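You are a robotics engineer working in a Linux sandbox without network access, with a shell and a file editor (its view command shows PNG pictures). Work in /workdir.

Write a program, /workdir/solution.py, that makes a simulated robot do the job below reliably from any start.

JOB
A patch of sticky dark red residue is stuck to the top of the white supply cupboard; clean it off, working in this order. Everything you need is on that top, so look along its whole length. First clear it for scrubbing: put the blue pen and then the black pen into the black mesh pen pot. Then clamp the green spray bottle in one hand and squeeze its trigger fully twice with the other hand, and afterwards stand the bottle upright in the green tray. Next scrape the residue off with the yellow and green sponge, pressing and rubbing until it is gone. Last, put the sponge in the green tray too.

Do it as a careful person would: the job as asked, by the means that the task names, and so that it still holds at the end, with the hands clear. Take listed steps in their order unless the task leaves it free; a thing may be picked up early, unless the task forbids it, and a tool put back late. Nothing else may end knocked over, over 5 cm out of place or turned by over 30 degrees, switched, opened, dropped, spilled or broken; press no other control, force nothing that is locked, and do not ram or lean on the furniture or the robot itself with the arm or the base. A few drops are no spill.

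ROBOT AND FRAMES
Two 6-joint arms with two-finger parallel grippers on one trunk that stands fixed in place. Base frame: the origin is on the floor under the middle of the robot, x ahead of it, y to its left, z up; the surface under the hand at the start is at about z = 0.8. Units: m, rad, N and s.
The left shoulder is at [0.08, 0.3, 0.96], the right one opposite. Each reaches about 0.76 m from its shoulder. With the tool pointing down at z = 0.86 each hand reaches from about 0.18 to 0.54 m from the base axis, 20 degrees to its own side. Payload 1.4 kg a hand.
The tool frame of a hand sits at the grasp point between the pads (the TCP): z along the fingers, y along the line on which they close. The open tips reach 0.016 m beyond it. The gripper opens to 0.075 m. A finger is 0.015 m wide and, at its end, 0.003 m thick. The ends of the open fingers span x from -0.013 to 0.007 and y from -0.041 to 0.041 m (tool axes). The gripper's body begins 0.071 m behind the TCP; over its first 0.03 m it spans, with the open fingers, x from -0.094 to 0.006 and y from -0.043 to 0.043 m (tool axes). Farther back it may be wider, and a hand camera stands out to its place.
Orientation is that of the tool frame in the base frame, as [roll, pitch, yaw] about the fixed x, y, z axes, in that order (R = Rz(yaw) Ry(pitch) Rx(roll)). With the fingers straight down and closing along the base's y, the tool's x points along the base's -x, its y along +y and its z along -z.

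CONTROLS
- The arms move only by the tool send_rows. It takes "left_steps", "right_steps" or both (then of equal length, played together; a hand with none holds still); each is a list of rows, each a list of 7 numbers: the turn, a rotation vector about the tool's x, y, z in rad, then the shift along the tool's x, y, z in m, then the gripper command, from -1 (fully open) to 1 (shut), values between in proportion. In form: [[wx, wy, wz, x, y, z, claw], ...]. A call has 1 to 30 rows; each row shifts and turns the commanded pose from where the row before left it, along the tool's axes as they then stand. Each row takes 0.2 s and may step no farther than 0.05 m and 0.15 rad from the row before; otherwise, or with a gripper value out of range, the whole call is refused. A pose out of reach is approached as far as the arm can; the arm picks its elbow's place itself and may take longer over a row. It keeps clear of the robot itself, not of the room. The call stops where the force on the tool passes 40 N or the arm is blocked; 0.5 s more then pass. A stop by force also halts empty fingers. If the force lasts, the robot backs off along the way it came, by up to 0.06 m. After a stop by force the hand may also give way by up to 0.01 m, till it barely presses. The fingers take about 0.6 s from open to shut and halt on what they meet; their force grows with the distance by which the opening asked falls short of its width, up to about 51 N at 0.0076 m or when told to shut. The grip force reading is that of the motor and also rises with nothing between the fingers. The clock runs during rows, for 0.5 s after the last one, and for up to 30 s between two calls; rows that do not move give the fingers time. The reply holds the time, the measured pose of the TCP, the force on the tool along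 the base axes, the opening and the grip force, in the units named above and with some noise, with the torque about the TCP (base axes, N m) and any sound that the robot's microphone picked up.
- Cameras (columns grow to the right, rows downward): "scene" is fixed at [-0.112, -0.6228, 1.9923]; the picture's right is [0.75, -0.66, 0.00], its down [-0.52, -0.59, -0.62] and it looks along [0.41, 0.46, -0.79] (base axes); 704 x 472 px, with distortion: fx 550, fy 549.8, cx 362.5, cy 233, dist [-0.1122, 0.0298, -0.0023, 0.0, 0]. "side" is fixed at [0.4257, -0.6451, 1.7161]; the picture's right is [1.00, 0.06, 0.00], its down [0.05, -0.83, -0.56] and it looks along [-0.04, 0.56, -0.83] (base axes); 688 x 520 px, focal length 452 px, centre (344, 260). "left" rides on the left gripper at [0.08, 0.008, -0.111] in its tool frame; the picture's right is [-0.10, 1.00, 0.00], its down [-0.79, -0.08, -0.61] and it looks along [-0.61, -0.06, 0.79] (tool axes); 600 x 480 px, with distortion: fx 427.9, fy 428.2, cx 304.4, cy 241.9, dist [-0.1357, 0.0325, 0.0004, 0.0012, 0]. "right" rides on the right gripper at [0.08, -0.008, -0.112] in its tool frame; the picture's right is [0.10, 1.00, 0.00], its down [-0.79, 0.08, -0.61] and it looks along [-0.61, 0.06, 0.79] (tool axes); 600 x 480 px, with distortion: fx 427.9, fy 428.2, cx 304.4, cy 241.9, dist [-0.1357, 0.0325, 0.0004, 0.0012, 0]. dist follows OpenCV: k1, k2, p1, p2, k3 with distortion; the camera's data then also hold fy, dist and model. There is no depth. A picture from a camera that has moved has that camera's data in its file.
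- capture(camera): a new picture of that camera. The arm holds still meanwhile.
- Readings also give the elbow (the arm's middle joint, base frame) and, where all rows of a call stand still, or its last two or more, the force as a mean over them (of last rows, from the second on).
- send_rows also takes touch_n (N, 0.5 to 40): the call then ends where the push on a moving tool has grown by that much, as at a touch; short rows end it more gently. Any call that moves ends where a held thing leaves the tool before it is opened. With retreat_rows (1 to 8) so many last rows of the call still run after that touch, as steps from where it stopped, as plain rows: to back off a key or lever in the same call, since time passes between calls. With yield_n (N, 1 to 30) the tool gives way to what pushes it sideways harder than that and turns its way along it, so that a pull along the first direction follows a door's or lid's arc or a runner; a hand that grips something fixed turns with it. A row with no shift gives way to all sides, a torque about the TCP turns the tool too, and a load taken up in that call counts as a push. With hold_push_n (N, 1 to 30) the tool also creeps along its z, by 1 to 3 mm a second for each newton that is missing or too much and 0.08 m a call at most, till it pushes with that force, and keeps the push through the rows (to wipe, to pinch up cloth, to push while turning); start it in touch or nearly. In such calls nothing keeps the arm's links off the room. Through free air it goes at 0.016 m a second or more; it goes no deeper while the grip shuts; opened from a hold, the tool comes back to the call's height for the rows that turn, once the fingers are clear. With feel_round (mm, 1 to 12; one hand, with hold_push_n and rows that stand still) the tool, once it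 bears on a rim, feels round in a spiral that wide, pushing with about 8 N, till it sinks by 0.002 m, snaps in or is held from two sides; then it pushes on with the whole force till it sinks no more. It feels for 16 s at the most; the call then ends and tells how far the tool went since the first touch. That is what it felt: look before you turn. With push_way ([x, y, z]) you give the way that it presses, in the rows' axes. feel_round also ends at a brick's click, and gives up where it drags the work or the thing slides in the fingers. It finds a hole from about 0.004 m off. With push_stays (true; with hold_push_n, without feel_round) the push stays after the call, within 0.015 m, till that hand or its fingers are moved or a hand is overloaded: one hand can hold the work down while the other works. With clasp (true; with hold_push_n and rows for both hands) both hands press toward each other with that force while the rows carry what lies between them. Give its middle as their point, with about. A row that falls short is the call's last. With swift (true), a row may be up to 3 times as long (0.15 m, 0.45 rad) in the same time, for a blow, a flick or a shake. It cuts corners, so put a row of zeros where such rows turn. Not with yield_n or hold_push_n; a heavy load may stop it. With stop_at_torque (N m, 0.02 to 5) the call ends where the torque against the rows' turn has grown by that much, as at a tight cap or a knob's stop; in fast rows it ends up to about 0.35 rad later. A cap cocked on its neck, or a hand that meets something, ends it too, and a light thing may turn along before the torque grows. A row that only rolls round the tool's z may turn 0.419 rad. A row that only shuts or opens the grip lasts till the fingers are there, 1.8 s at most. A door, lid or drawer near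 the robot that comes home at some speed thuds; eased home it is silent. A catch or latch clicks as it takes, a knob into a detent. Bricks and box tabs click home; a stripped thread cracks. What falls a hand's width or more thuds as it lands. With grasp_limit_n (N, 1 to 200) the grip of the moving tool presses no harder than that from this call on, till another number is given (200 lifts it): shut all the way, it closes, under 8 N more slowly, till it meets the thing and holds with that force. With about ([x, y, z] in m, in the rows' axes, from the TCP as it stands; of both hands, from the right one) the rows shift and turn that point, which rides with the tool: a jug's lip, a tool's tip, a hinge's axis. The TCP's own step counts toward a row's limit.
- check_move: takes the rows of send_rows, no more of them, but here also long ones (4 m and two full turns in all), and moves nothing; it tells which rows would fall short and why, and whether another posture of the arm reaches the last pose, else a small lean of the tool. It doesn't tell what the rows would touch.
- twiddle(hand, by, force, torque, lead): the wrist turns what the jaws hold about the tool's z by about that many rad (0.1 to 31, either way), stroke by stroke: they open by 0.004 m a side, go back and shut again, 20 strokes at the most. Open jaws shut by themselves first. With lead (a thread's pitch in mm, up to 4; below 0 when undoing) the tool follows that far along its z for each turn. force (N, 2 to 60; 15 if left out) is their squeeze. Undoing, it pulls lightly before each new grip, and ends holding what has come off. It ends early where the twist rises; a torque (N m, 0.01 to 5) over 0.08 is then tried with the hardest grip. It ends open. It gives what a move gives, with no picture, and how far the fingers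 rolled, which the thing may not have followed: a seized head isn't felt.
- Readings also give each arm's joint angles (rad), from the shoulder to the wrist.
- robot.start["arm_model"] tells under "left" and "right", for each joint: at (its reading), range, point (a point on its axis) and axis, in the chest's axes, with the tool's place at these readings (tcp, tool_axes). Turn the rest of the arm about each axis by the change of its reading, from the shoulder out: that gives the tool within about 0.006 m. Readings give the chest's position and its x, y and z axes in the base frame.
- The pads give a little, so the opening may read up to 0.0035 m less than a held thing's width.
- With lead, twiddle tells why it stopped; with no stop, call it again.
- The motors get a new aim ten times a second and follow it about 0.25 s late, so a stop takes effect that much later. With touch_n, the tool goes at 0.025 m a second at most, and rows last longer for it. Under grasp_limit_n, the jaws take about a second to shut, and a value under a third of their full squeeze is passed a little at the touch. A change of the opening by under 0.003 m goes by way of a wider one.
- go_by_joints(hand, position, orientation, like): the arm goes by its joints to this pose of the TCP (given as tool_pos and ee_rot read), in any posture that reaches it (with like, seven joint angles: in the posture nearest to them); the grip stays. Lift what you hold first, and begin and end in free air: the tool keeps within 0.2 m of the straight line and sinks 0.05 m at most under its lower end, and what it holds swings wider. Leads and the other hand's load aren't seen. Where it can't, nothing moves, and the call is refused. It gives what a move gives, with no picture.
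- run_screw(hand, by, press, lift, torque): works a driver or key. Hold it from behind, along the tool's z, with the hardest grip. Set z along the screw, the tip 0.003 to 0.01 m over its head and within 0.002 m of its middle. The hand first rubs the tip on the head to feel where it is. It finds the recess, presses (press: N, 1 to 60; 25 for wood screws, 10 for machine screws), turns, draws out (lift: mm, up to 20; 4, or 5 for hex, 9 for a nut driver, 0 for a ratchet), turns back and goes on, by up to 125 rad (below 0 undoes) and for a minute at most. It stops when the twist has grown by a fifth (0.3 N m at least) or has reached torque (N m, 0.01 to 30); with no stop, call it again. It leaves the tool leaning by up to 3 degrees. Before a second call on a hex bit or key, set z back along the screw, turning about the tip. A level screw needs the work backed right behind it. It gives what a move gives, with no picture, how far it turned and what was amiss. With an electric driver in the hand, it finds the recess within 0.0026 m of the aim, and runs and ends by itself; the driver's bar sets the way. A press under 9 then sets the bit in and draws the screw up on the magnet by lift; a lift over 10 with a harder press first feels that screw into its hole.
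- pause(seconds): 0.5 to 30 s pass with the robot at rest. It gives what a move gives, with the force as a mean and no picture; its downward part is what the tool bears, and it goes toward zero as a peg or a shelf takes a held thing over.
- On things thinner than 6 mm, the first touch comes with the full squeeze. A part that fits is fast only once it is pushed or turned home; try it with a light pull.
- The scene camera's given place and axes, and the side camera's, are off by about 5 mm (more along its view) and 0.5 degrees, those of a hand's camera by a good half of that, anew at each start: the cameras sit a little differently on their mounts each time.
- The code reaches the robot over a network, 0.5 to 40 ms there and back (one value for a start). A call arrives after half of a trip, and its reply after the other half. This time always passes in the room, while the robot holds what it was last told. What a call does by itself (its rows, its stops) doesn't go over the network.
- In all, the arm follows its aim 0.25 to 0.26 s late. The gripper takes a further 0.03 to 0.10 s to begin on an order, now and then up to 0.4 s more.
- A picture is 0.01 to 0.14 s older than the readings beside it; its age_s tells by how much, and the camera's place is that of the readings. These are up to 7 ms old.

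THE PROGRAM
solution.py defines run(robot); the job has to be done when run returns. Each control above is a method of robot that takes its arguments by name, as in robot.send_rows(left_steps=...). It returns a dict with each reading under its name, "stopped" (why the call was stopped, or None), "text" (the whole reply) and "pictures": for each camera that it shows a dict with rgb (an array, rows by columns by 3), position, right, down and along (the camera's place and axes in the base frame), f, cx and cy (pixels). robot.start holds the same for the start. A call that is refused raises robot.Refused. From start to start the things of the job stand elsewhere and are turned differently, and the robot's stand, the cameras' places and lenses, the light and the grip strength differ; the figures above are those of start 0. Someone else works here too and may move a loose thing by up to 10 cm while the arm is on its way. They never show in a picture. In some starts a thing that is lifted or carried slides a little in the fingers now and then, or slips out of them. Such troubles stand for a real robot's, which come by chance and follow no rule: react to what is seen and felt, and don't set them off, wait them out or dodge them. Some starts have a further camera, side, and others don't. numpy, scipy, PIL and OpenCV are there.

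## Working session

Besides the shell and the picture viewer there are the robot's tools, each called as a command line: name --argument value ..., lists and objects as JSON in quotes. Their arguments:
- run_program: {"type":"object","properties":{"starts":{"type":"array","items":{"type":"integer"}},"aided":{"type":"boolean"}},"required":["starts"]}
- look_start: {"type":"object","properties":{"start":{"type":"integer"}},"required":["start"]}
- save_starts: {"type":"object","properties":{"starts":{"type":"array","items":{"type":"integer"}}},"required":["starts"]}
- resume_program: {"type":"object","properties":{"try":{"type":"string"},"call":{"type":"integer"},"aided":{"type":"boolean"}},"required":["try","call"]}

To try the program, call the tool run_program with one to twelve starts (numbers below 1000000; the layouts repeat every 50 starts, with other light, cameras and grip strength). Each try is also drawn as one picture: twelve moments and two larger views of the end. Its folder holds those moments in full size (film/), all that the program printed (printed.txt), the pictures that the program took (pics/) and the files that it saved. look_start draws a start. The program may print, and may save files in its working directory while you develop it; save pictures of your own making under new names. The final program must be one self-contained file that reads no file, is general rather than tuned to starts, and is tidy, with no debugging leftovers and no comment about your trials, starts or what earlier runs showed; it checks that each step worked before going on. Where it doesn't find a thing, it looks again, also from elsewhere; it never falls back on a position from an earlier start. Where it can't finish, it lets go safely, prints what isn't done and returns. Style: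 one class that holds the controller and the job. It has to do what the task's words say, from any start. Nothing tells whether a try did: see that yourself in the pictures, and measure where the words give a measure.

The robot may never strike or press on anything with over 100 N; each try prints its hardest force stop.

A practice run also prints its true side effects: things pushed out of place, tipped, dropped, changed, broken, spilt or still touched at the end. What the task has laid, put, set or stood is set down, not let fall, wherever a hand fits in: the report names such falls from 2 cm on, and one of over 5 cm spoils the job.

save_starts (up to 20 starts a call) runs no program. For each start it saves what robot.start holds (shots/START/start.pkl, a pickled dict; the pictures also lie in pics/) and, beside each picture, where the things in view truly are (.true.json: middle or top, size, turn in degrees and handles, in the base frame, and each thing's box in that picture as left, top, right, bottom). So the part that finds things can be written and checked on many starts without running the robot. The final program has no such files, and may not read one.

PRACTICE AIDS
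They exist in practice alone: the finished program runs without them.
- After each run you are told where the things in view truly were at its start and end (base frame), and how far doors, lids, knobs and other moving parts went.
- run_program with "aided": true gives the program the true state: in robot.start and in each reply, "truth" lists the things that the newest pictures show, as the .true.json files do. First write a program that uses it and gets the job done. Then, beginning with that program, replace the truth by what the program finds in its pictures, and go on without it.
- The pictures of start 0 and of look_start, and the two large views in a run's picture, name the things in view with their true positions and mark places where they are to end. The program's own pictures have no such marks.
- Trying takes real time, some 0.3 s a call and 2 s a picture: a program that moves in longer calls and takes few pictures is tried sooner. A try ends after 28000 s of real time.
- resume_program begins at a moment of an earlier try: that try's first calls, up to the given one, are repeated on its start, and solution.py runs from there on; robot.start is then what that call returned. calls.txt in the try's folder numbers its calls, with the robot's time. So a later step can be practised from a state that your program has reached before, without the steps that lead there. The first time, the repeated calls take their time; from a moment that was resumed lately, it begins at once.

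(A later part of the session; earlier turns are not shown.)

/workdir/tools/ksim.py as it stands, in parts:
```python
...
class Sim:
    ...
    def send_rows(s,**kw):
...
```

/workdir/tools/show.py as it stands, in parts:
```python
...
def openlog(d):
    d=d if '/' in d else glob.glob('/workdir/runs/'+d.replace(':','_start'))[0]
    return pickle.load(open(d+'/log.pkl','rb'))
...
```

View /workdir/view/a.png

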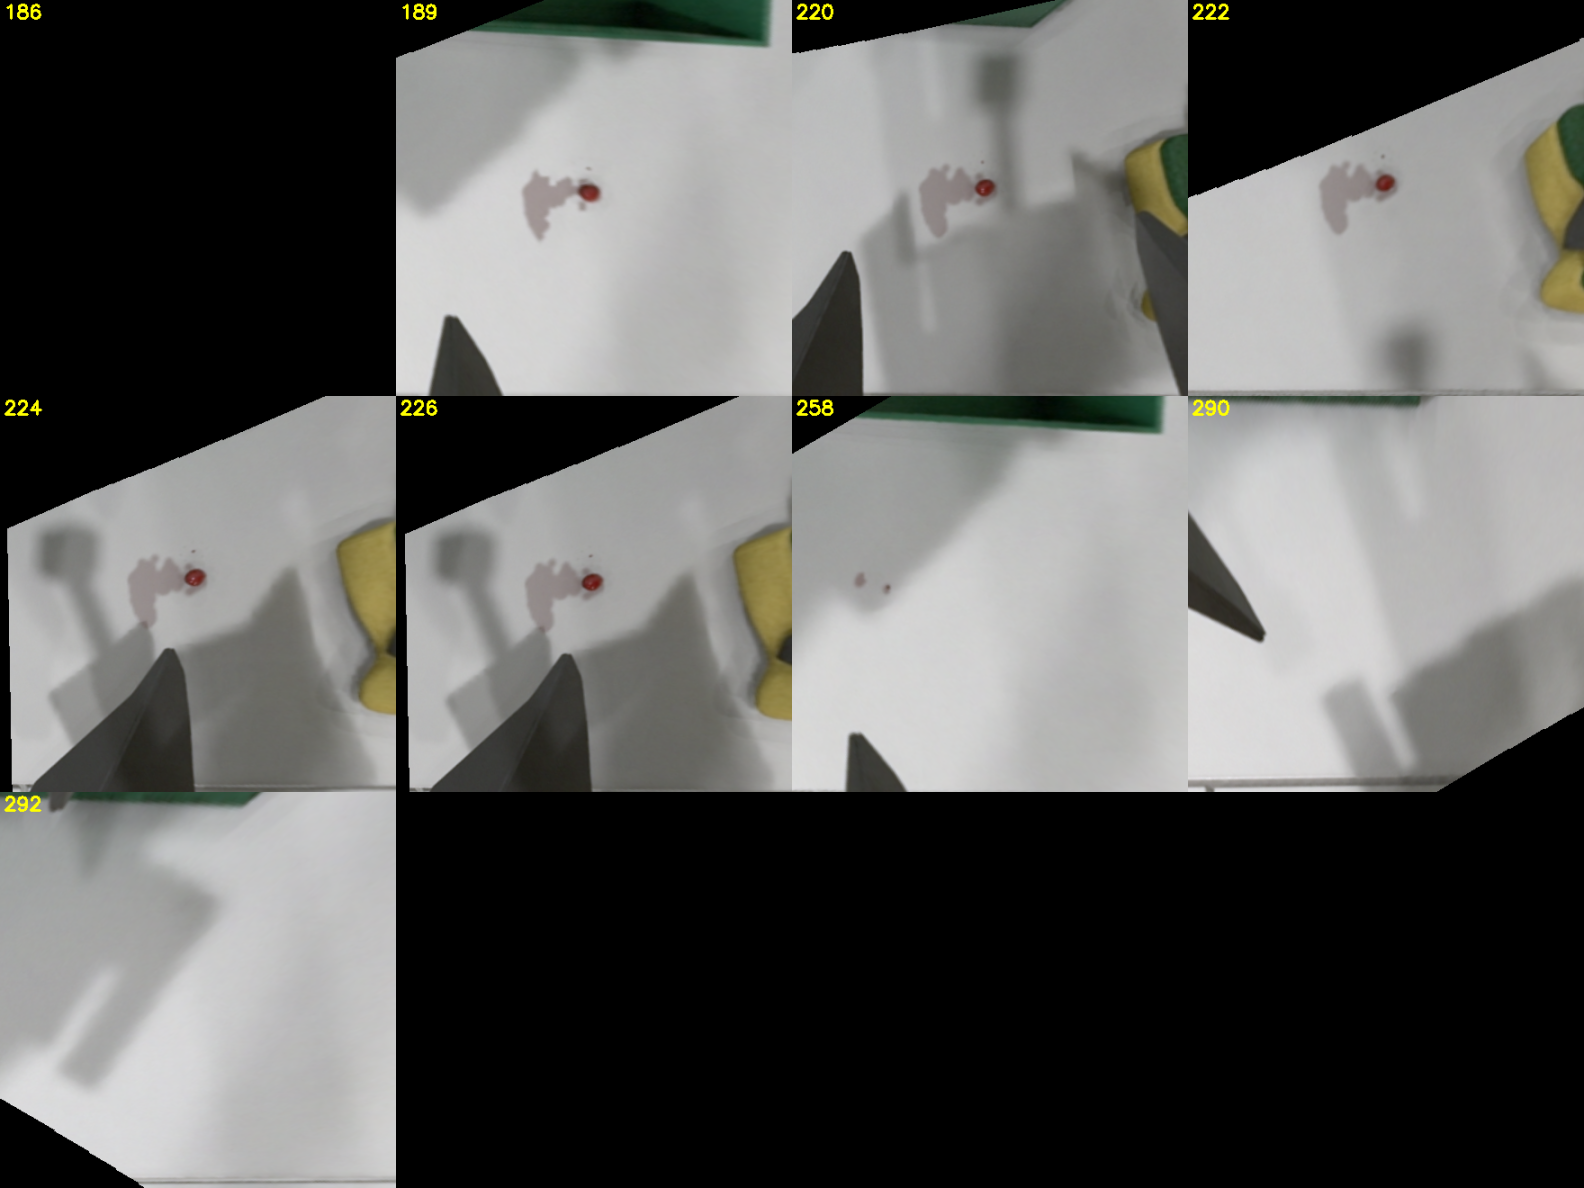

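```bash
cd /workdir; export OMP_NUM_THREADS=1; python3 tools/show.py 019:17 155 260 | cut -c1-200
```

```text
155 r 3 grip<take_sponge<scrub<attempt<work t285 [ 0.373 -0.342  0.822] miss [-1  0 -1] op 0.0419 gf 12 F [1 0 0] stopped in row 3 (right hand): the held thing left the tool; the comma
156 r 5 glide<back_off<take_sponge<scrub<attempt t286 [ 0.374 -0.342  0.825] miss [ -1   0 -37] op 0.0457 gf 5 F [2 0 0] stopped in row 2 (right hand): the held thing left the tool; the comma
157 r 6 travel<carry_to<rub<scrub<attempt t289 [ 0.437 -0.27   0.87 ] miss [-2  1 -3] op 0.0437 gf 6 F [-2 -1  0] 
158 r 5 travel<carry_to<rub<scrub<attempt t290 [ 0.438 -0.27   0.871] miss [  8 -72  19] op 0.0459 gf 6 F [0 1 0] stopped in row 1 (right hand): the held thing left the tool; the comma
159 r 10 glide<bring<rub<scrub<attempt t290 [ 0.437 -0.269  0.871] miss [  7 -71  49] op 0.0457 gf 7 F [0 0 0] stopped in row 2 (right hand): the held thing left the tool; the comma
160 r 10 glide<bring<rub<scrub<attempt t291 [ 0.436 -0.271  0.869] miss [  7 -73  48] op 0.0452 gf 5 F [5 1 1] stopped in row 2 (right hand): the held thing left the tool; the comma
161 r 9 glide<bring<rub<scrub<attempt t292 [ 0.436 -0.27   0.869] miss [  6 -64  48] op 0.0454 gf 7 F [1 0 0] stopped in row 2 (right hand): the held thing left the tool; the comma
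162 r 8 glide<bring<rub<scrub<attempt t293 [ 0.428 -0.27   0.861] miss [ -2 -80  39] op 0.0397 gf 6 F [-1  0 -2] stopped in row 3 (right hand): the held thing left the tool; the comma
163 r 9 glide<bring<rub<scrub<attempt t296 [ 0.416 -0.262  0.818] miss [-15 -55  -5] op 0.0408 gf 6 F [-6 -6  5] 
164 r 6 glide<bring<rub<scrub<attempt t299 [ 0.422 -0.194  0.818] miss [-7 -3 -4] op 0.0444 gf 13 F [-1 -2  3] 
165 r 5 glide<bring<rub<scrub<attempt t300 [ 0.426 -0.196  0.82 ] miss [-4 11 -1] op 0.0464 gf 6 F [3 0 1] stopped in row 2 (right hand): the held thing left the tool; the comma
166 r 5 glide<bring<rub<scrub<attempt t300 [ 0.426 -0.196  0.821] miss [-3 -5  0] op 0.0460 gf 5 F [5 0 1] stopped in row 2 (right hand): the held thing left the tool; the comma
167 r 5 glide<bring<rub<scrub<attempt t301 [ 0.427 -0.197  0.821] miss [-3 10  0] op 0.0461 gf 6 F [4 2 0] stopped in row 2 (right hand): the held thing left the tool; the comma
168 r 5 glide<bring<rub<scrub<attempt t302 [ 0.427 -0.196  0.821] miss [-2 -5  0] op 0.0453 gf 6 F [ 3  0 -2] stopped in row 2 (right hand): the held thing left the tool; the comma
169 r 6 glide<bring<rub<scrub<attempt t303 [ 0.43  -0.197  0.822] miss [-1 22  1] op 0.0435 gf 6 F [-1  0  1] stopped in row 3 (right hand): the held thing left the tool; the comma
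170 r 6 glide<bring<rub<scrub<attempt t304 [ 0.43  -0.196  0.823] miss [  1 -17   1] op 0.0459 gf 6 F [2 1 2] stopped in row 2 (right hand): the held thing left the tool; the comma
171 r 7 glide<bring<rub<scrub<attempt t305 [ 0.431 -0.196  0.823] miss [ 0 23  2] op 0.0459 gf 6 F [4 1 0] stopped in row 2 (right hand): the held thing left the tool; the comma
172 r 8 glide<bring<rub<scrub<attempt t306 [ 0.43  -0.194  0.823] miss [  2 -16   1] op 0.0456 gf 6 F [-4 -2  1] stopped in row 2 (right hand): the held thing left the tool; the comma
173 r 9 glide<bring<rub<scrub<attempt t307 [ 0.431 -0.196  0.823] miss [ 1 23  2] op 0.0459 gf 6 F [ 4  2 -1] stopped in row 2 (right hand): the held thing left the tool; the comma
174 r 8 glide<bring<rub<scrub<attempt t308 [ 0.432 -0.195  0.824] miss [  3 -17   2] op 0.0434 gf 13 F [1 1 0] stopped in row 2 (right hand): the held thing left the tool; the comma
175 r 9 glide<bring<rub<scrub<attempt t308 [ 0.432 -0.195  0.824] miss [ 1 39  3] op 0.0464 gf 5 F [0 1 0] stopped in row 2 (right hand): the held thing left the tool; the comma
176 r 8 glide<bring<rub<scrub<attempt t309 [ 0.432 -0.194  0.824] miss [  4 -31   2] op 0.0465 gf 5 F [-3 -2  0] stopped in row 2 (right hand): the held thing left the tool; the comma
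177 r 9 glide<bring<rub<scrub<attempt t310 [ 0.434 -0.196  0.824] miss [ 3 39  3] op 0.0432 gf 6 F [2 1 0] stopped in row 2 (right hand): the held thing left the tool; the comma
178 r 8 glide<bring<rub<scrub<attempt t311 [ 0.434 -0.193  0.824] miss [  6 -30   2] op 0.0456 gf 5 F [-3 -1  0] stopped in row 2 (right hand): the held thing left the tool; the comma
179 r 9 glide<bring<rub<scrub<attempt t312 [ 0.434 -0.194  0.825] miss [ 3 41  4] op 0.0460 gf 5 F [ 5  2 -1] stopped in row 2 (right hand): the held thing left the tool; the comma
180 r 9 glide<bring<rub<scrub<attempt t313 [ 0.433 -0.193  0.824] miss [  5 -29   2] op 0.0453 gf 6 F [ 2  1 -1] stopped in row 2 (right hand): the held thing left the tool; the comma
181 r 3 glide<bring<rub<scrub<attempt t314 [ 0.434 -0.192  0.824] miss [0 2 3] op 0.0401 gf 7 F [2 0 0] stopped in row 2 (right hand): the held thing left the tool; the comma
182 r 4 glide<back_off<rub<scrub<attempt t315 [ 0.434 -0.192  0.827] miss [  0  -1 -32] op 0.0436 gf 6 F [0 0 2] stopped in row 3 (right hand): the held thing left the tool; the comma
183 r 6 travel<carry_to<scrub<attempt<work t318 [ 0.451 -0.309  0.862] miss [-2 -2 -6] op 0.0396 gf 7 F [-2  1 -2] 
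184 r 5 travel<carry_to<scrub<attempt<work t320 [ 0.406 -0.391  0.858] miss [-1 -1 -3] op 0.0399 gf 7 F [1 0 0] 
185 l 25 travel<inspect<marks<scrub<attempt t321 [0.155 0.545 1.158] miss [-219  694  256] op 0.0751 gf 0 F [ 0  0 -1] stopped in row 2 (right hand): the held thing left the tool; the comma
186 PIC left inspect<marks<scrub<attempt<work ::  UNSEEN
187 l 26 travel<inspect<marks<scrub<attempt t329 [0.488 0.063 1.005] miss [2 4 2] op 0.0751 gf 0 F [-5  2 -2] 
188 l 6 travel<inspect<marks<scrub<attempt t331 [ 0.492 -0.049  0.955] miss [0 2 2] op 0.0751 gf 0 F [-4  3 -1] 
189 PIC left inspect<marks<scrub<attempt<work :: wip -4 -23 -0 UNSEEN
190 l 9 travel<park<marks<scrub<attempt t334 [ 0.493 -0.046  0.956] miss [   9 -247  -80] op 0.0751 gf 0 F [-4  2 -1] stopped in row 2 (right hand): the held thing left the tool; the comma
191 l 29 travel<park<marks<scrub<attempt t334 [ 0.495 -0.039  0.955] miss [ 341 -595 -200] op 0.0751 gf 0 F [-4  3  0] stopped in row 2 (right hand): the held thing left the tool; the comma
192 r 5 travel<carry_to<rub<scrub<attempt t337 [ 0.449 -0.296  0.87 ] miss [ 3  0 -2] op 0.0463 gf 5 F [-6  0  0] 
193 r 6 travel<carry_to<rub<scrub<attempt t338 [ 0.449 -0.292  0.868] miss [  20 -113   16] op 0.0435 gf 6 F [ 1 -1  0] stopped in row 2 (right hand): the held thing left the tool; the comma
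194 r 12 glide<bring<rub<scrub<attempt t339 [ 0.447 -0.292  0.865] miss [  19 -112   43] op 0.0458 gf 5 F [-4  2  0] stopped in row 2 (right hand): the held thing left the tool; the comma
195 r 11 glide<bring<rub<scrub<attempt t340 [ 0.446 -0.291  0.865] miss [  18 -111   43] op 0.0400 gf 7 F [ 2  1 -1] stopped in row 2 (right hand): the held thing left the tool; the comma
196 r 10 glide<bring<rub<scrub<attempt t341 [ 0.442 -0.292  0.861] miss [  13 -104   38] op 0.0437 gf 6 F [-4  0  0] stopped in row 3 (right hand): the held thing left the tool; the comma
197 r 9 glide<bring<rub<scrub<attempt t342 [ 0.44  -0.292  0.859] miss [  12 -121   37] op 0.0432 gf 6 F [-2  0  1] stopped in row 3 (right hand): the held thing left the tool; the comma
198 r 12 glide<bring<rub<scrub<attempt t343 [ 0.441 -0.293  0.86 ] miss [  12 -106   38] op 0.0461 gf 5 F [6 0 0] stopped in row 2 (right hand): the held thing left the tool; the comma
199 r 9 glide<bring<rub<scrub<attempt t344 [ 0.421 -0.278  0.839] miss [  -8 -106   16] op 0.0465 gf 5 F [5 1 1] stopped in row 4 (right hand): the held thing left the tool; the comma
200 r 11 glide<bring<rub<scrub<attempt t345 [ 0.42  -0.278  0.839] miss [ -8 -90  16] op 0.0431 gf 6 F [0 0 0] stopped in row 2 (right hand): the held thing left the tool; the comma
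201 r 9 glide<bring<rub<scrub<attempt t346 [ 0.42  -0.277  0.838] miss [  -8 -105   15] op 0.0457 gf 6 F [-1  1  0] stopped in row 2 (right hand): the held thing left the tool; the comma
202 r 11 glide<bring<rub<scrub<attempt t347 [ 0.419 -0.278  0.838] miss [ -9 -90  16] op 0.0461 gf 5 F [ 0 -1  0] stopped in row 2 (right hand): the held thing left the tool; the comma
203 r 9 glide<bring<rub<scrub<attempt t348 [ 0.418 -0.278  0.837] miss [ -10 -106   14] op 0.0435 gf 6 F [0 1 0] stopped in row 2 (right hand): the held thing left the tool; the comma
204 r 10 glide<bring<rub<scrub<attempt t348 [ 0.417 -0.28   0.837] miss [-12 -79  15] op 0.0458 gf 6 F [4 0 0] stopped in row 2 (right hand): the held thing left the tool; the comma
205 r 9 glide<bring<rub<scrub<attempt t349 [ 0.416 -0.278  0.836] miss [ -12 -118   13] op 0.0451 gf 10 F [ 2 -1  0] stopped in row 2 (right hand): the held thing left the tool; the comma
206 r 10 glide<bring<rub<scrub<attempt t350 [ 0.415 -0.281  0.835] miss [-14 -81  12] op 0.0454 gf 5 F [-4  1  0] stopped in row 2 (right hand): the held thing left the tool; the comma
207 r 9 glide<bring<rub<scrub<attempt t351 [ 0.414 -0.278  0.834] miss [ -14 -118   10] op 0.0458 gf 6 F [-2 -1  1] stopped in row 2 (right hand): the held thing left the tool; the comma
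208 r 10 glide<bring<rub<scrub<attempt t352 [ 0.413 -0.279  0.833] miss [-15 -79  11] op 0.0430 gf 6 F [0 1 0] stopped in row 2 (right hand): the held thing left the tool; the comma
209 r 9 glide<bring<rub<scrub<attempt t353 [ 0.413 -0.277  0.833] miss [ -15 -117   10] op 0.0464 gf 5 F [ 3  0 -1] stopped in row 2 (right hand): the held thing left the tool; the comma
210 r 10 glide<bring<rub<scrub<attempt t354 [ 0.413 -0.279  0.833] miss [-16 -64  11] op 0.0435 gf 6 F [-3  1 -1] stopped in row 2 (right hand): the held thing left the tool; the comma
211 r 10 glide<bring<rub<scrub<attempt t355 [ 0.413 -0.276  0.832] miss [ -15 -131    9] op 0.0456 gf 5 F [4 1 0] stopped in row 2 (right hand): the held thing left the tool; the comma
212 r 10 glide<bring<rub<scrub<attempt t356 [ 0.412 -0.277  0.832] miss [-18 -62   9] op 0.0457 gf 5 F [-4  1  0] stopped in row 2 (right hand): the held thing left the tool; the comma
213 r 10 glide<bring<rub<scrub<attempt t356 [ 0.411 -0.274  0.83 ] miss [ -17 -129    7] op 0.0454 gf 10 F [1 0 0] stopped in row 2 (right hand): the held thing left the tool; the comma
214 r 10 glide<bring<rub<scrub<attempt t358 [ 0.409 -0.298  0.827] miss [-20 -82   4] op 0.0461 gf 6 F [-2  0  0] stopped in row 5 (right hand): the held thing left the tool; the comma
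215 r 11 glide<bring<rub<scrub<attempt t359 [ 0.41  -0.297  0.828] miss [ -18 -151    4] op 0.0454 gf 5 F [-3 -1  0] stopped in row 2 (right hand): the held thing left the tool; the comma
216 r 6 glide<bring<rub<scrub<attempt t360 [ 0.409 -0.296  0.826] miss [2 3 5] op 0.0436 gf 13 F [-4  0  0] stopped in row 2 (right hand): the held thing left the tool; the comma
217 r 4 glide<back_off<rub<scrub<attempt t361 [ 0.41  -0.297  0.829] miss [  0   0 -33] op 0.0437 gf 6 F [-1 -1  1] stopped in row 2 (right hand): the held thing left the tool; the comma
218 r 5 travel<carry_to<scrub<attempt<work t362 [ 0.409 -0.3    0.829] miss [  3  92 -32] op 0.0456 gf 5 F [-6 -2  0] stopped in row 2 (right hand): the held thing left the tool; the comma
219 l 8 travel<inspect<marks<scrub<attempt t365 [ 0.409 -0.134  0.938] miss [-1  1 -6] op 0.0751 gf 0 F [ 3 -6  1] 
220 PIC left inspect<marks<scrub<attempt<work :: wip 0 -20 -0 UNSEEN
221 l 5 travel<inspect<marks<scrub<attempt t368 [ 0.291 -0.131  1.   ] miss [ 0 -1 -5] op 0.0751 gf 0 F [ 1 -5  0] 
222 PIC left inspect<marks<scrub<attempt<work ::  UNSEEN
223 l 7 travel<inspect<marks<scrub<attempt t371 [ 0.402 -0.155  0.903] miss [2 2 3] op 0.0751 gf 0 F [-1  0  2] 
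224 PIC left inspect<marks<scrub<attempt<work :: wip 2 -19 -0 UNSEEN
225 l 23 travel<inspect<marks<scrub<attempt t372 [ 0.4   -0.156  0.902] miss [117 -16 -80] op 0.0751 gf 0 F [ 0 -2  1] stopped in row 2 (right hand): the held thing left the tool; the comma
226 PIC left inspect<marks<scrub<attempt<work :: wip 2 -18 -0 UNSEEN
227 l 17 travel<park<marks<scrub<attempt t378 [0.461 0.407 0.987] miss [ 0 -1 -3] op 0.0751 gf 0 F [3 0 1] 
228 l 17 travel<park<marks<scrub<attempt t382 [0.154 0.546 1.157] miss [0 1 1] op 0.0751 gf 0 F [ 1  0 -3] 
229 r 6 travel<carry_to<rub<scrub<attempt t383 [ 0.409 -0.3    0.83 ] miss [ -22 -120  -24] op 0.0457 gf 6 F [1 0 0] stopped in row 1 (right hand): the held thing left the tool; the comma
230 r 12 glide<bring<rub<scrub<attempt t384 [ 0.409 -0.3    0.83 ] miss [ -21 -120    7] op 0.0439 gf 13 F [2 0 0] stopped in row 2 (right hand): the held thing left the tool; the comma
231 r 10 glide<bring<rub<scrub<attempt t385 [ 0.409 -0.298  0.829] miss [ -22 -118    5] op 0.0458 gf 5 F [-3  0  0] stopped in row 2 (right hand): the held thing left the tool; the comma
232 r 9 glide<bring<rub<scrub<attempt t386 [ 0.41  -0.3    0.829] miss [ -21 -112    6] op 0.0460 gf 5 F [-4  0  1] stopped in row 2 (right hand): the held thing left the tool; the comma
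233 r 9 glide<bring<rub<scrub<attempt t386 [ 0.41  -0.299  0.829] miss [ -21 -127    5] op 0.0456 gf 7 F [-4  0  0] stopped in row 2 (right hand): the held thing left the tool; the comma
234 r 11 glide<bring<rub<scrub<attempt t387 [ 0.41  -0.301  0.829] miss [ -20 -113    6] op 0.0434 gf 7 F [ 0  0 -1] stopped in row 2 (right hand): the held thing left the tool; the comma
235 r 9 glide<bring<rub<scrub<attempt t388 [ 0.41  -0.301  0.829] miss [ -20 -129    5] op 0.0456 gf 5 F [-1  1  0] stopped in row 2 (right hand): the held thing left the tool; the comma
236 r 11 glide<bring<rub<scrub<attempt t389 [ 0.41  -0.302  0.829] miss [ -21 -113    6] op 0.0456 gf 5 F [-1  0  0] stopped in row 2 (right hand): the held thing left the tool; the comma
237 r 9 glide<bring<rub<scrub<attempt t390 [ 0.41  -0.301  0.828] miss [ -21 -129    5] op 0.0438 gf 6 F [1 0 0] stopped in row 2 (right hand): the held thing left the tool; the comma
238 r 11 glide<bring<rub<scrub<attempt t391 [ 0.41  -0.302  0.828] miss [ -21 -114    5] op 0.0460 gf 5 F [ 2 -1  0] stopped in row 2 (right hand): the held thing left the tool; the comma
239 r 9 glide<bring<rub<scrub<attempt t392 [ 0.41  -0.302  0.828] miss [ -21 -130    4] op 0.0434 gf 6 F [-1  0  0] stopped in row 2 (right hand): the held thing left the tool; the comma
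240 r 11 glide<bring<rub<scrub<attempt t393 [ 0.41  -0.305  0.828] miss [ -20 -104    5] op 0.0431 gf 7 F [-1  0  0] stopped in row 3 (right hand): the held thing left the tool; the comma
241 r 10 glide<bring<rub<scrub<attempt t395 [ 0.423 -0.175  0.818] miss [ -7 -14  -4] op 0.0429 gf 8 F [-1 -5  6] 
242 r 6 glide<bring<rub<scrub<attempt t397 [ 0.424 -0.204  0.817] miss [-6 -3 -5] op 0.0429 gf 7 F [3 4 5] 
243 r 6 glide<bring<rub<scrub<attempt t399 [ 0.423 -0.165  0.817] miss [-7 -4 -4] op 0.0429 gf 7 F [-3 -5  5] 
244 r 6 glide<bring<rub<scrub<attempt t401 [ 0.423 -0.205  0.817] miss [-7 -4 -5] op 0.0429 gf 7 F [3 5 4] 
245 r 6 glide<bring<rub<scrub<attempt t402 [ 0.424 -0.166  0.817] miss [-6 -5 -5] op 0.0429 gf 7 F [-3 -4  6] 
246 r 7 glide<bring<rub<scrub<attempt t404 [ 0.425 -0.219  0.816] miss [-4 -3 -5] op 0.0429 gf 7 F [2 4 5] 
247 r 7 glide<bring<rub<scrub<attempt t406 [ 0.424 -0.149  0.816] miss [-7 -3 -6] op 0.0429 gf 7 F [-4 -6  7] 
248 r 7 glide<bring<rub<scrub<attempt t408 [ 0.426 -0.218  0.817] miss [-4 -2 -5] op 0.0429 gf 7 F [2 5 3] 
249 r 7 glide<bring<rub<scrub<attempt t410 [ 0.422 -0.148  0.817] miss [-9 -2 -5] op 0.0429 gf 7 F [-3 -5  4] 
250 r 7 glide<bring<rub<scrub<attempt t412 [ 0.425 -0.22   0.816] miss [-4 -4 -5] op 0.0429 gf 7 F [2 5 4] 
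251 r 7 glide<bring<rub<scrub<attempt t414 [ 0.425 -0.149  0.817] miss [-6 -2 -5] op 0.0429 gf 7 F [-2 -5  5] 
252 r 5 glide<bring<rub<scrub<attempt t416 [ 0.426 -0.151  0.821] miss [ 2 -2 -1] op 0.0429 gf 7 F [4 2 0] 
253 r 4 glide<back_off<rub<scrub<attempt t417 [ 0.423 -0.151  0.851] miss [-1 -2 -5] op 0.0426 gf 7 F [ 1  1 -2] 
254 r 5 travel<carry_to<scrub<attempt<work t419 [ 0.437 -0.25   0.868] miss [-1 -1 -4] op 0.0426 gf 7 F [4 1 0] 
255 r 7 travel<carry_to<scrub<attempt<work t421 [ 0.408 -0.389  0.859] miss [ 1  0 -2] op 0.0426 gf 6 F [ 0  0 -1] 
256 l 18 travel<inspect<marks<scrub<attempt t427 [0.333 0.309 1.229] miss [-1 -1  0] op 0.0751 gf 0 F [-2  0 -3] 
257 l 14 travel<inspect<marks<scrub<attempt t431 [ 0.485 -0.043  0.974] miss [-8 -3  5] op 0.0751 gf 0 F [-6  4 -3] 
258 PIC left inspect<marks<scrub<attempt<work :: wip 1 -20 -0 UNSEEN
259 l 6 travel<park<marks<scrub<attempt t433 [0.496 0.066 1.043] miss [-5 -5 -6] op 0.0751 gf 0 F [ 7 -4  3] 
```

```bash
cd /workdir; export OMP_NUM_THREADS=1; cat > /tmp/t20.py <<'E'
import sys;sys.path.insert(0,'/workdir/tools')
from show import *
L=openlog('019:17')
for i in (153,154,155,156,157,158,241):
    n,kw,rep,note=L[i]
    print(i,n,{k:(v if not isinstance(v,list) else (len(v),v[0][-1])) for k,v in kw.items()}); print(rep['text'][:900] if n!='capture' else ''); print(rep.get('stopped'))
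import glob
for d in sorted(glob.glob('runs/01[789]_*')):
    r,s=d.split('/')[1].split('_start')
    L=openlog(r+':'+s)
    st=[(i,e[2]['stopped'][:70]) for i,e in enumerate(L) if e[0]!='start' and e[2].get('stopped')]
    print(d,len(st),st[:2])
E
python3 /tmp/t20.py
```

```text
153 send_rows {'right_steps': (5, -1.0)}
time: 282.6
left_tool_pos: [0.1567, 0.5503, 1.1613]
left_ee_rot: [-3.131, 0.955, -1.93]
left_ft_force: [0.5, 1.2, 1.5]
left_torque: [0.05, -0.06, 0.01]
left_opening: 0.0751
left_grasp_force: 0.0
left_joint angles: [-1.204, -0.508, 0.0, 1.705, 0.99, 1.567, 0.005]
left_elbow: [0.0241, 0.1998, 1.1907]
right_tool_pos: [0.3706, -0.3405, 0.8252]
right_ee_rot: [3.103, 0.497, 2.739]
right_ft_force: [-1.6, 1.9, 1.6]
right_torque: [0.02, 0.02, -0.04]
right_opening: 0.0751
right_grasp_force: 0.0
right_joint angles: [-0.112, 0.103, 0.0, 2.423, 0.127, 1.672, 0.257]
right_elbow: [0.1061, -0.305, 1.2238]
right joints allow a turn about the tool's z of: [1.745, -2.443]
chest position: [0.0, -0.0002, 0.9599]
chest axes: [[1.0, 0.0, 0.0], [0.0, 1.0, 0.0], [0.0, 0.0, 1.0]]
None
154 capture {'camera': 'right'}

None
155 send_rows {'right_steps': (3, -0.1200000000000001), 'grasp_limit_n': 200}
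time: 285.1
left_tool_pos: [0.1572, 0.5502, 1.1613]
left_ee_rot: [-3.129, 0.955, -1.929]
left_ft_force: [0.2, -0.4, 0.4]
left_mean force: [0.82, 0.76, 1.21]
left_torque: [-0.02, 0.03, 0.01]
left_opening: 0.0751
left_grasp_force: 0.1
left_joint angles: [-1.203, -0.508, 0.0, 1.705, 0.99, 1.566, 0.005]
left_elbow: [0.0241, 0.1998, 1.1907]
right_tool_pos: [0.3722, -0.3401, 0.8258]
right_ee_rot: [3.1, 0.503, 2.744]
right_ft_force: [0.6, -0.1, -0.2]
right_mean force: [-1.63, 0.91, 1.88]
right_torque: [-0.01, -0.04, 0.05]
right_opening: 0.0419
right_grasp_force: 11.5
right_joint angles: [-0.112, 0.103, 0.0, 2.423, 0.12, 1.667, 0.251]
right_elbow: [0.1061, -0.305, 1.2238]
right joints allow a turn about the tool's z of: [1.92, -2.443]
chest position: [0.0, -0.0002, 0.9599]
chest axes: [[1.0, 0.0, 0.0], [0.0, 1.0, 0.0], [0.0, 0.0, 1.0]]
stopped in row 3 (right hand): the held thing left the tool;
stopped in row 3 (right hand): the held thing left the tool; the commanded pose is now the measured one
156 send_rows {'right_steps': (5, -0.1200000000000001)}
time: 286.1
left_tool_pos: [0.1575, 0.5499, 1.1611]
left_ee_rot: [-3.131, 0.955, -1.93]
left_ft_force: [-0.3, 0.4, -0.2]
left_torque: [0.01, 0.0, -0.03]
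left_opening: 0.0751
left_grasp_force: 0.0
left_joint angles: [-1.201, -0.508, 0.0, 1.705, 0.99, 1.567, 0.005]
left_elbow: [0.0241, 0.1998, 1.1907]
right_tool_pos: [0.3725, -0.3411, 0.8281]
right_ee_rot: [3.096, 0.505, 2.74]
right_ft_force: [2.2, 0.5, -0.3]
right_torque: [-0.05, 0.07, 0.0]
right_opening: 0.0457
right_grasp_force: 5.4
right_joint angles: [-0.115, 0.096, 0.0, 2.417, 0.131, 1.663, 0.25]
right_elbow: [0.1059, -0.3059, 1.2222]
right joints allow a turn about the tool's z of: [1.92, -2.443]
chest position: [0.0, -0.0002, 0.9599]
chest axes: [[1.0, 0.0, 0.0], [0.0, 1.0, 0.0], [0.0, 0.0, 1.0]]
stopped in row 2 (right hand): the held thing left the tool; the commanded pose is now the measured one
stopped in row 2 (right hand): the held thing left the tool; the commanded pose is now the measured one
157 send_rows {'right_steps': (6, -0.1200000000000001)}
time: 288.9
left_tool_pos: [0.1575, 0.5499, 1.1611]
left_ee_rot: [-3.129, 0.955, -1.93]
left_ft_force: [-0.3, -0.2, 0.3]
left_torque: [-0.01, -0.03, -0.06]
left_opening: 0.0751
left_grasp_force: 0.1
left_joint angles: [-1.201, -0.508, 0.0, 1.705, 0.99, 1.567, 0.005]
left_elbow: [0.0241, 0.1998, 1.1907]
right_tool_pos: [0.4379, -0.2684, 0.8753]
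right_ee_rot: [3.041, 0.648, 2.815]
right_ft_force: [-2.3, -1.2, -0.1]
right_torque: [0.04, -0.06, 0.02]
right_opening: 0.0437
right_grasp_force: 6.2
right_joint angles: [0.117, 0.124, 0.0, 2.224, 0.161, 1.738, 0.354]
right_elbow: [0.1128, -0.2948, 1.2238]
right joints allow a turn about the tool's z of: [1.745, -2.443]
chest position: [0.0, -0.0002, 0.9599]
chest axes: [[1.0, 0.0, 0.0], [0.0, 1.0, 0.0], [0.0, 0.0, 1.0]]
None
158 send_rows {'right_steps': (5, -0.1200000000000001)}
time: 289.6
left_tool_pos: [0.1577, 0.5498, 1.1611]
left_ee_rot: [-3.131, 0.954, -1.932]
left_ft_force: [-1.2, 0.8, -0.2]
left_torque: [0.02, 0.0, -0.06]
left_opening: 0.0751
left_grasp_force: 0.0
left_joint angles: [-1.201, -0.508, 0.0, 1.705, 0.99, 1.567, 0.005]
left_elbow: [0.0241, 0.1998, 1.1907]
right_tool_pos: [0.4378, -0.2683, 0.8754]
right_ee_rot: [3.041, 0.648, 2.815]
right_ft_force: [-0.4, 0.8, 0.3]
right_torque: [0.0, 0.01, 0.01]
right_opening: 0.0459
right_grasp_force: 5.9
right_joint angles: [0.117, 0.124, 0.0, 2.222, 0.161, 1.738, 0.354]
right_elbow: [0.1128, -0.2948, 1.2238]
right joints allow a turn about the tool's z of: [1.745, -2.443]
chest position: [0.0, -0.0002, 0.9599]
chest axes: [[1.0, 0.0, 0.0], [0.0, 1.0, 0.0], [0.0, 0.0, 1.0]]
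stopped in row 1 (right hand): the held thing left the tool; the commanded pose is now the measured one
stopped in row 1 (right hand): the held thing left the tool; the commanded pose is now the measured one
241 send_rows {'right_steps': (10, -0.1200000000000001)}
time: 395.4
left_tool_pos: [0.1585, 0.5508, 1.1601]
left_ee_rot: [-3.135, 0.946, -1.946]
left_ft_force: [-0.4, 0.2, -0.4]
left_torque: [-0.02, -0.02, 0.03]
left_opening: 0.0751
left_grasp_force: 0.0
left_joint angles: [-1.204, -0.499, 0.0, 1.7, 0.995, 1.555, -0.005]
left_elbow: [0.0235, 0.2021, 1.1942]
right_tool_pos: [0.4237, -0.1719, 0.8213]
right_ee_rot: [-3.142, 0.484, 3.035]
right_ft_force: [-0.6, -4.7, 6.2]
right_torque: [-0.09, 0.04, 0.05]
right_opening: 0.0429
right_grasp_force: 8.0
right_joint angles: [0.386, 0.377, 0.0, 2.066, 0.265, 1.792, 0.443]
right_elbow: [0.1693, -0.255, 1.204]
right joints allow a turn about the tool's z of: [1.571, -2.618]
chest position: [-0.0001, -0.0002, 0.9599]
chest axes: [[1.0, 0.0, 0.0001], [0.0, 1.0, 0.0], [-0.0001, 0.0, 1.0]]
None
runs/017_start0 0 []
runs/017_start1 0 []
runs/018_start2 0 []
runs/018_start3 0 []
runs/018_start4 0 []
runs/018_start5 0 []
runs/018_start6 0 []
runs/018_start7 0 []
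runs/018_start8 0 []
runs/018_start9 0 []
runs/019_start10 0 []
runs/019_start11 0 []
runs/019_start12 0 []
runs/019_start13 0 []
runs/019_start14 0 []
runs/019_start15 0 []
runs/019_start16 0 []
runs/019_start17 67 [(155, 'stopped in row 3 (right hand): the held thing left the tool; the comma'), (156, 'stopped in row 2 (right hand): the held thing left the tool; the comma')]
runs/019_start4 0 []
runs/019_start5 0 []
runs/019_start6 0 []
runs/019_start9 0 []
```

```bash
cd /workdir; export OMP_NUM_THREADS=1; cat > /tmp/t20.py <<'E'
import sys;sys.path.insert(0,'/workdir/tools')
from show import *
L=openlog('019:17')
for i in list(range(181,194))+list(range(217,231))+list(range(239,244)):
    n,kw,rep,note=L[i]
    print(i,n,[k[0] for k in kw if 'steps' in k],rep.get('time'),rep.get('right_opening'),rep.get('right_grasp_force'),(rep.get('stopped') or '')[:30])
import glob
for d in sorted(glob.glob('runs/01[789]_*')):
    r,s=d.split('/')[1].split('_start')
    L=openlog(r+':'+s)
    i=[i for i,e in enumerate(L) if e[0]=='send_rows' and e[3]['fn'][:3]==['send','grip','take_sponge']]
    if i:
        i=i[0]; print(d,[(L[k][2].get('right_opening'),L[k][2].get('right_grasp_force')) for k in (i,i+1,i+2,i+8)], L[i][2]['time']-L[i-2][2]['time'])
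E
python3 /tmp/t20.py
```

```text
181 send_rows ['r'] 313.8 0.0401 7.3 stopped in row 2 (right hand):
182 send_rows ['r'] 314.8 0.0436 6.0 stopped in row 3 (right hand):
183 send_rows ['r'] 317.7 0.0396 7.0 
184 send_rows ['r'] 319.8 0.0399 7.2 
185 send_rows ['l'] 321.1 0.046 5.4 stopped in row 2 (right hand):
186 capture [] None None None 
187 send_rows ['l'] 328.8 0.0408 6.8 
188 send_rows ['l'] 331.1 0.0465 5.4 
189 capture [] None None None 
190 send_rows ['l'] 333.6 0.0431 6.4 stopped in row 2 (right hand):
191 send_rows ['l'] 334.4 0.0454 5.7 stopped in row 2 (right hand):
192 send_rows ['r'] 337.1 0.0463 5.3 
193 send_rows ['r'] 338.0 0.0435 6.3 stopped in row 2 (right hand):
217 send_rows ['r'] 360.6 0.0437 5.9 stopped in row 2 (right hand):
218 send_rows ['r'] 361.5 0.0456 5.1 stopped in row 2 (right hand):
219 send_rows ['l'] 364.7 0.0402 6.8 
220 capture [] None None None 
221 send_rows ['l'] 367.6 0.0394 7.5 
222 capture [] None None None 
223 send_rows ['l'] 370.7 0.0424 3.7 
224 capture [] None None None 
225 send_rows ['l'] 372.2 0.0458 4.9 stopped in row 2 (right hand):
226 capture [] None None None 
227 send_rows ['l'] 377.5 0.0399 7.2 
228 send_rows ['l'] 382.0 0.0395 7.2 
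229 send_rows ['r'] 382.9 0.0457 5.9 stopped in row 1 (right hand):
230 send_rows ['r'] 383.8 0.0439 13.0 stopped in row 2 (right hand):
239 send_rows ['r'] 391.8 0.0434 6.4 stopped in row 2 (right hand):
240 send_rows ['r'] 392.8 0.0431 6.6 stopped in row 3 (right hand):
241 send_rows ['r'] 395.4 0.0429 8.0 
242 send_rows ['r'] 397.1 0.0429 7.1 
243 send_rows ['r'] 398.9 0.0429 7.4 
runs/019_start10 [(0.0432, 5.8), (0.043, 5.0), (0.043, 5.0), (0.0432, 6.6)] 1.6999999999999886
runs/019_start11 [(0.0432, 6.3), (0.0433, 6.5), (0.0433, 6.1), (0.0432, 6.8)] 1.7000000000000455
runs/019_start12 [(0.0428, 6.3), (0.0423, 4.7), (0.0423, 4.9), (0.0427, 6.0)] 2.099999999999966
runs/019_start13 [(0.0431, 5.8), (0.043, 5.1), (0.043, 5.6), (0.0434, 6.8)] 1.6000000000000227
runs/019_start14 [(0.0427, 7.8), (0.042, 7.1), (0.0419, 7.5), (0.0421, 8.2)] 1.8000000000000114
runs/019_start15 [(0.0427, 7.5), (0.0427, 6.9), (0.0427, 6.5), (0.0429, 7.2)] 1.7999999999999545
runs/019_start16 [(0.0426, 6.2), (0.0423, 5.5), (0.0423, 5.2), (0.043, 6.6)] 1.6000000000000227
runs/019_start17 [(0.0419, 11.5), (0.0457, 5.4), (0.0437, 6.2), (0.0408, 6.5)] 2.5
runs/019_start4 [(0.043, 5.6), (0.0427, 4.5), (0.0427, 4.9), (0.0432, 6.1)] 1.6999999999999886
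runs/019_start5 [(0.0428, 5.4), (0.043, 5.1), (0.0427, 5.1), (0.043, 6.4)] 1.700000000000017
runs/019_start6 [(0.0432, 5.6), (0.0428, 5.7), (0.0428, 5.2), (0.043, 7.2)] 1.6999999999999886
runs/019_start9 [(0.0434, 6.3), (0.0431, 5.8), (0.0431, 5.6), (0.043, 6.8)] 1.8000000000000114
```

```bash
cd /workdir; export OMP_NUM_THREADS=1; cat > /tmp/t21.py <<'E'
import sys;sys.path.insert(0,'/workdir/tools')
from show import *
import glob,os
for d in sorted(glob.glob('runs/0*')):
    r,s=d.split('/')[1].split('_start')
    if int(r)>16 or not os.path.exists(d+'/log.pkl'): continue
    try: L=openlog(r+':'+s)
    except Exception as e: print(d,'err'); continue
    for i,e in enumerate(L):
        if e[0]=='send_rows' and 'grasp_limit_n' in e[1]:
            h='left' if 'left_steps' in e[1] else 'right'
            print(d,i,h,round((1-e[1][h+'_steps'][-1][-1])/2*.075,4),e[1]['grasp_limit_n'],[(L[k][2].get(h+'_opening'),L[k][2].get(h+'_grasp_force')) for k in range(i,min(i+3,len(L)))],(e[3] or {}).get('fn',[])[2:3] if isinstance(e[3],dict) else '', e[2].get('stopped'))
E
python3 /tmp/t21.py | cut -c1-220
```

```text
Traceback (most recent call last):
  File "/tmp/t21.py", line 10, in <module>
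    if e[0]=='send_rows' and 'grasp_limit_n' in e[1]:
       ~^^^
KeyError: 0
```

```bash
cd /workdir; export OMP_NUM_THREADS=1; sed -i 's/    for i,e in enumerate(L):/    if not isinstance(L[0],tuple): continue\n    for i,e in enumerate(L):/' /tmp/t21.py; python3 /tmp/t21.py | cut -c1-220
```

```text
runs/013_start1 24 left 0.0 20 [(0.008, 31.6), (0.008, 31.6), (None, None)] ['clasp'] None
runs/013_start1 48 left 0.0 20 [(0.0084, 32.6), (0.0084, 32.9), (None, None)] ['clasp'] None
runs/014_start2 24 left 0.0 20 [(0.0109, 25.0), (0.0109, 24.6), (None, None)] ['clasp'] None
runs/014_start2 48 left 0.0 20 [(0.0086, 15.2), (0.0084, 40.7), (None, None)] ['clasp'] None
runs/014_start2 77 left 0.0 200 [(0.0238, 58.0), (0.0238, 58.4), (None, None)] ['clasp'] None
runs/014_start2 93 right 0.0 200 [(0.0525, 57.3), (None, None), (0.0746, 0.2)] ['squeeze'] None
runs/014_start2 97 right 0.0 200 [(0.0524, 57.8), (None, None), (0.0746, 0.1)] ['squeeze'] None
runs/015_start2 14 right 0.0 8 [(0.0518, 5.6), (None, None), (0.052, 5.8)] ['clasp'] None
runs/016_start0 19 left 0.0 25 [(0.0082, 22.6), (0.0082, 22.7), (None, None)] ['clasp'] None
runs/016_start0 101 left 0.0 25 [(0.0086, 37.0), (0.0085, 36.5), (None, None)] ['clasp'] None
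```

```bash
cd /workdir; sed -n 150,160p runs/019_start17/calls.txt | cut -c1-150; cat > /tmp/x_g.py <<'E'
def run(robot):
    def g(op, n=3, **kw):
        r = robot.send_rows(right_steps=[[0,0,0,0,0,0,1-2*op/0.075]]*n, **kw)
        print('grip', op, kw, r['time'], r['right_opening'], r['right_grasp_force'], (r['stopped'] or '')[:50])
    def watch(n=8):
        out = []
        for _ in range(n):
            r = robot.pause(seconds=0.5)
            out.append((r['right_opening'], r['right_grasp_force'], 'S' if r['stopped'] else ''))
        print('  ', out)
    print(robot.start['time'], robot.start['right_opening'])
    watch(10)
    g(0.042); watch()
    g(0, grasp_limit_n=9); watch()
    g(0, grasp_limit_n=12); watch()
    g(0.075); 
    g(0, grasp_limit_n=10); watch()
    g(0.075); 
    g(0, grasp_limit_n=14); watch()
    g(0.075, grasp_limit_n=200); 
    for op in (0.042, 0.075, 0.042, 0.075, 0.038, 0.075, 0.034, 0.03):
        g(op)
        if op < 0.07: watch(6)
E
cp /tmp/x_g.py solution.py
```

```text
150 279.4 s send_rows
151 279.4 s capture
152 281.0 s send_rows
153 282.6 s send_rows
154 282.6 s capture
155 285.1 s send_rows
156 286.1 s send_rows
157 288.9 s send_rows
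158 289.6 s send_rows
159 290.4 s send_rows
160 291.3 s send_rows
```

resume_program --try "019_start17" --call 155 --aided true

```text
start 17: the program ran to its end; ended at 394 s after 96 calls; force stops 0; side effects: sponge is still touched; picture: runs/020_start17/film.png
truly, at the start (base frame, m): pen middle [0.516, 0.196, 0.805], turned 151.0 degrees; pen pot middle [0.677, 0.152, 0.849], turned -180.0 degrees; pen middle [0.429, 0.036, 0.805], turned 26.0 degrees; small spray bottle middle [0.448, -0.1, 0.912], turned -180.0 degrees; small spray bottle trigger middle [0.479, -0.1, 0.98], turned to -0.0 degrees (shut 0.0, open 20.0); returns tray top [0.643, -0.093, 0.803], turned -3.0 degrees; sponge middle [0.386, -0.344, 0.816]; returns tray middle [0.643, -0.093, 0.825], turned 177.0 degrees; whiteboard wiper middle [0.62, -0.4, 0.814], turned -180.0 degrees; packed tray middle [0.476, 0.5, 0.755], turned -90.0 degrees; right supply cupboard door middle [0.325, -0.299, 0.541], turned to 0.0 degrees (shut 0.0, open 108.0); left supply cupboard door middle [0.325, 0.099, 0.541], turned to 0.0 degrees (shut 0.0, open 108.0)
truly, at the end (base frame, m): pen middle [0.684, 0.149, 0.862], turned -171.0 degrees; pen pot middle [0.677, 0.152, 0.849], turned -180.0 degrees; pen middle [0.671, 0.153, 0.863], turned 27.0 degrees; small spray bottle middle [0.63, -0.036, 0.915], turned -159.0 degrees; small spray bottle trigger middle [0.659, -0.025, 0.983], turned to -0.0 degrees (shut 0.0, open 20.0); returns tray top [0.643, -0.093, 0.803], turned -3.0 degrees; sponge middle [0.401, -0.348, 0.817]; returns tray middle [0.643, -0.093, 0.825], turned 177.0 degrees; whiteboard wiper middle [0.62, -0.4, 0.814], turned -180.0 degrees; right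 supply cupboard door middle [0.325, -0.299, 0.541], turned to 0.0 degrees (shut 0.0, open 108.0)
truly, parts that move: small spray bottle trigger turns from 0 (shut) to 20 (open) degrees: -0 at the start, -0 to 20 on the way, -0 at the end; right supply cupboard door turns from 0 (shut) to 108 (open) degrees: 0 at the start, 0 to 0 on the way, 0 at the end; left supply cupboard door turns from 0 (shut) to 108 (open) degrees: 0 at the start, 0 to 0 on the way, 0 at the end
283.8 0.0442
   [(0.0462, 4.9, ''), (0.0405, 7.8, ''), (0.0409, 7.6, ''), (0.0414, 6.8, ''), (0.04, 7.4, ''), (0.0417, 6.4, ''), (0.0401, 7.5, ''), (0.0396, 8.0, ''), (0.04, 7.0, ''), (0.0395, 7.8, '')]
grip 0.042 {} 296.1 0.0393 8.6 
   [(0.0453, 5.0, ''), (0.0407, 7.6, ''), (0.0407, 7.4, ''), (0.0401, 7.2, ''), (0.0429, 5.5, ''), (0.0404, 7.8, ''), (0.0342, 10.0, ''), (0.0416, 6.9, '')]
grip 0 {'grasp_limit_n': 9} 305.8 0.0435 6.3 
   [(0.0435, 6.1, ''), (0.0435, 5.8, ''), (0.0435, 6.2, ''), (0.0435, 5.9, ''), (0.0435, 6.5, ''), (0.0435, 6.5, ''), (0.0435, 6.1, ''), (0.0435, 6.2, '')]
grip 0 {'grasp_limit_n': 12} 315.2 0.039 7.9 
   [(0.039, 7.5, ''), (0.039, 7.1, ''), (0.039, 7.7, ''), (0.039, 7.3, ''), (0.039, 7.5, ''), (0.039, 7.9, ''), (0.039, 7.1, ''), (0.039, 7.7, '')]
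grip 0.075 {} 324.9 0.0749 0.1 
grip 0 {'grasp_limit_n': 10} 328.2 0.0424 6.8 
   [(0.0424, 6.7, ''), (0.0424, 6.6, ''), (0.0424, 6.3, ''), (0.0424, 6.1, ''), (0.0424, 7.2, ''), (0.0424, 6.8, ''), (0.0424, 7.4, ''), (0.0424, 5.8, '')]
grip 0.075 {} 337.9 0.075 0.1 
grip 0 {'grasp_limit_n': 14} 342.2 0.035 8.1 
   [(0.035, 8.4, ''), (0.035, 9.1, ''), (0.035, 8.8, ''), (0.035, 8.5, ''), (0.035, 8.4, ''), (0.035, 8.4, ''), (0.035, 8.7, ''), (0.035, 8.5, '')]
grip 0.075 {'grasp_limit_n': 200} 351.9 0.0752 0.0 
grip 0.042 {} 354.1 0.0439 12.4 stopped in row 3 (right hand): the held thing left
   [(0.046, 4.7, ''), (0.0401, 5.7, ''), (0.0398, 7.0, ''), (0.04, 6.7, ''), (0.0401, 7.2, ''), (0.0413, 6.8, '')]
grip 0.075 {} 361.7 0.0749 0.0 
grip 0.042 {} 363.0 0.0446 9.3 stopped in row 2 (right hand): the held thing left
   [(0.0458, 4.8, ''), (0.0405, 5.8, ''), (0.0403, 6.6, ''), (0.0403, 9.7, ''), (0.0465, 5.4, ''), (0.0413, 5.9, '')]
grip 0.075 {} 370.6 0.0748 0.0 
grip 0.038 {} 371.9 0.042 5.6 stopped in row 3 (right hand): the held thing left
   [(0.0376, 6.3, ''), (0.0359, 7.0, ''), (0.0416, 5.4, ''), (0.0421, 5.8, ''), (0.0301, 10.0, ''), (0.0371, 6.3, '')]
grip 0.075 {} 379.5 0.0749 0.1 
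grip 0.034 {} 380.9 0.0377 5.4 stopped in row 2 (right hand): the held thing left
   [(0.0335, 3.3, ''), (0.0321, 7.5, ''), (0.0316, 8.0, ''), (0.0318, 7.7, ''), (0.0333, 7.0, ''), (0.0319, 7.7, '')]
grip 0.03 {} 388.1 0.0346 6.6 stopped in row 2 (right hand): the held thing left
   [(0.031, 7.3, ''), (0.031, 7.3, ''), (0.031, 7.5, ''), (0.031, 7.5, ''), (0.031, 7.8, ''), (0.031, 7.7, '')]
```

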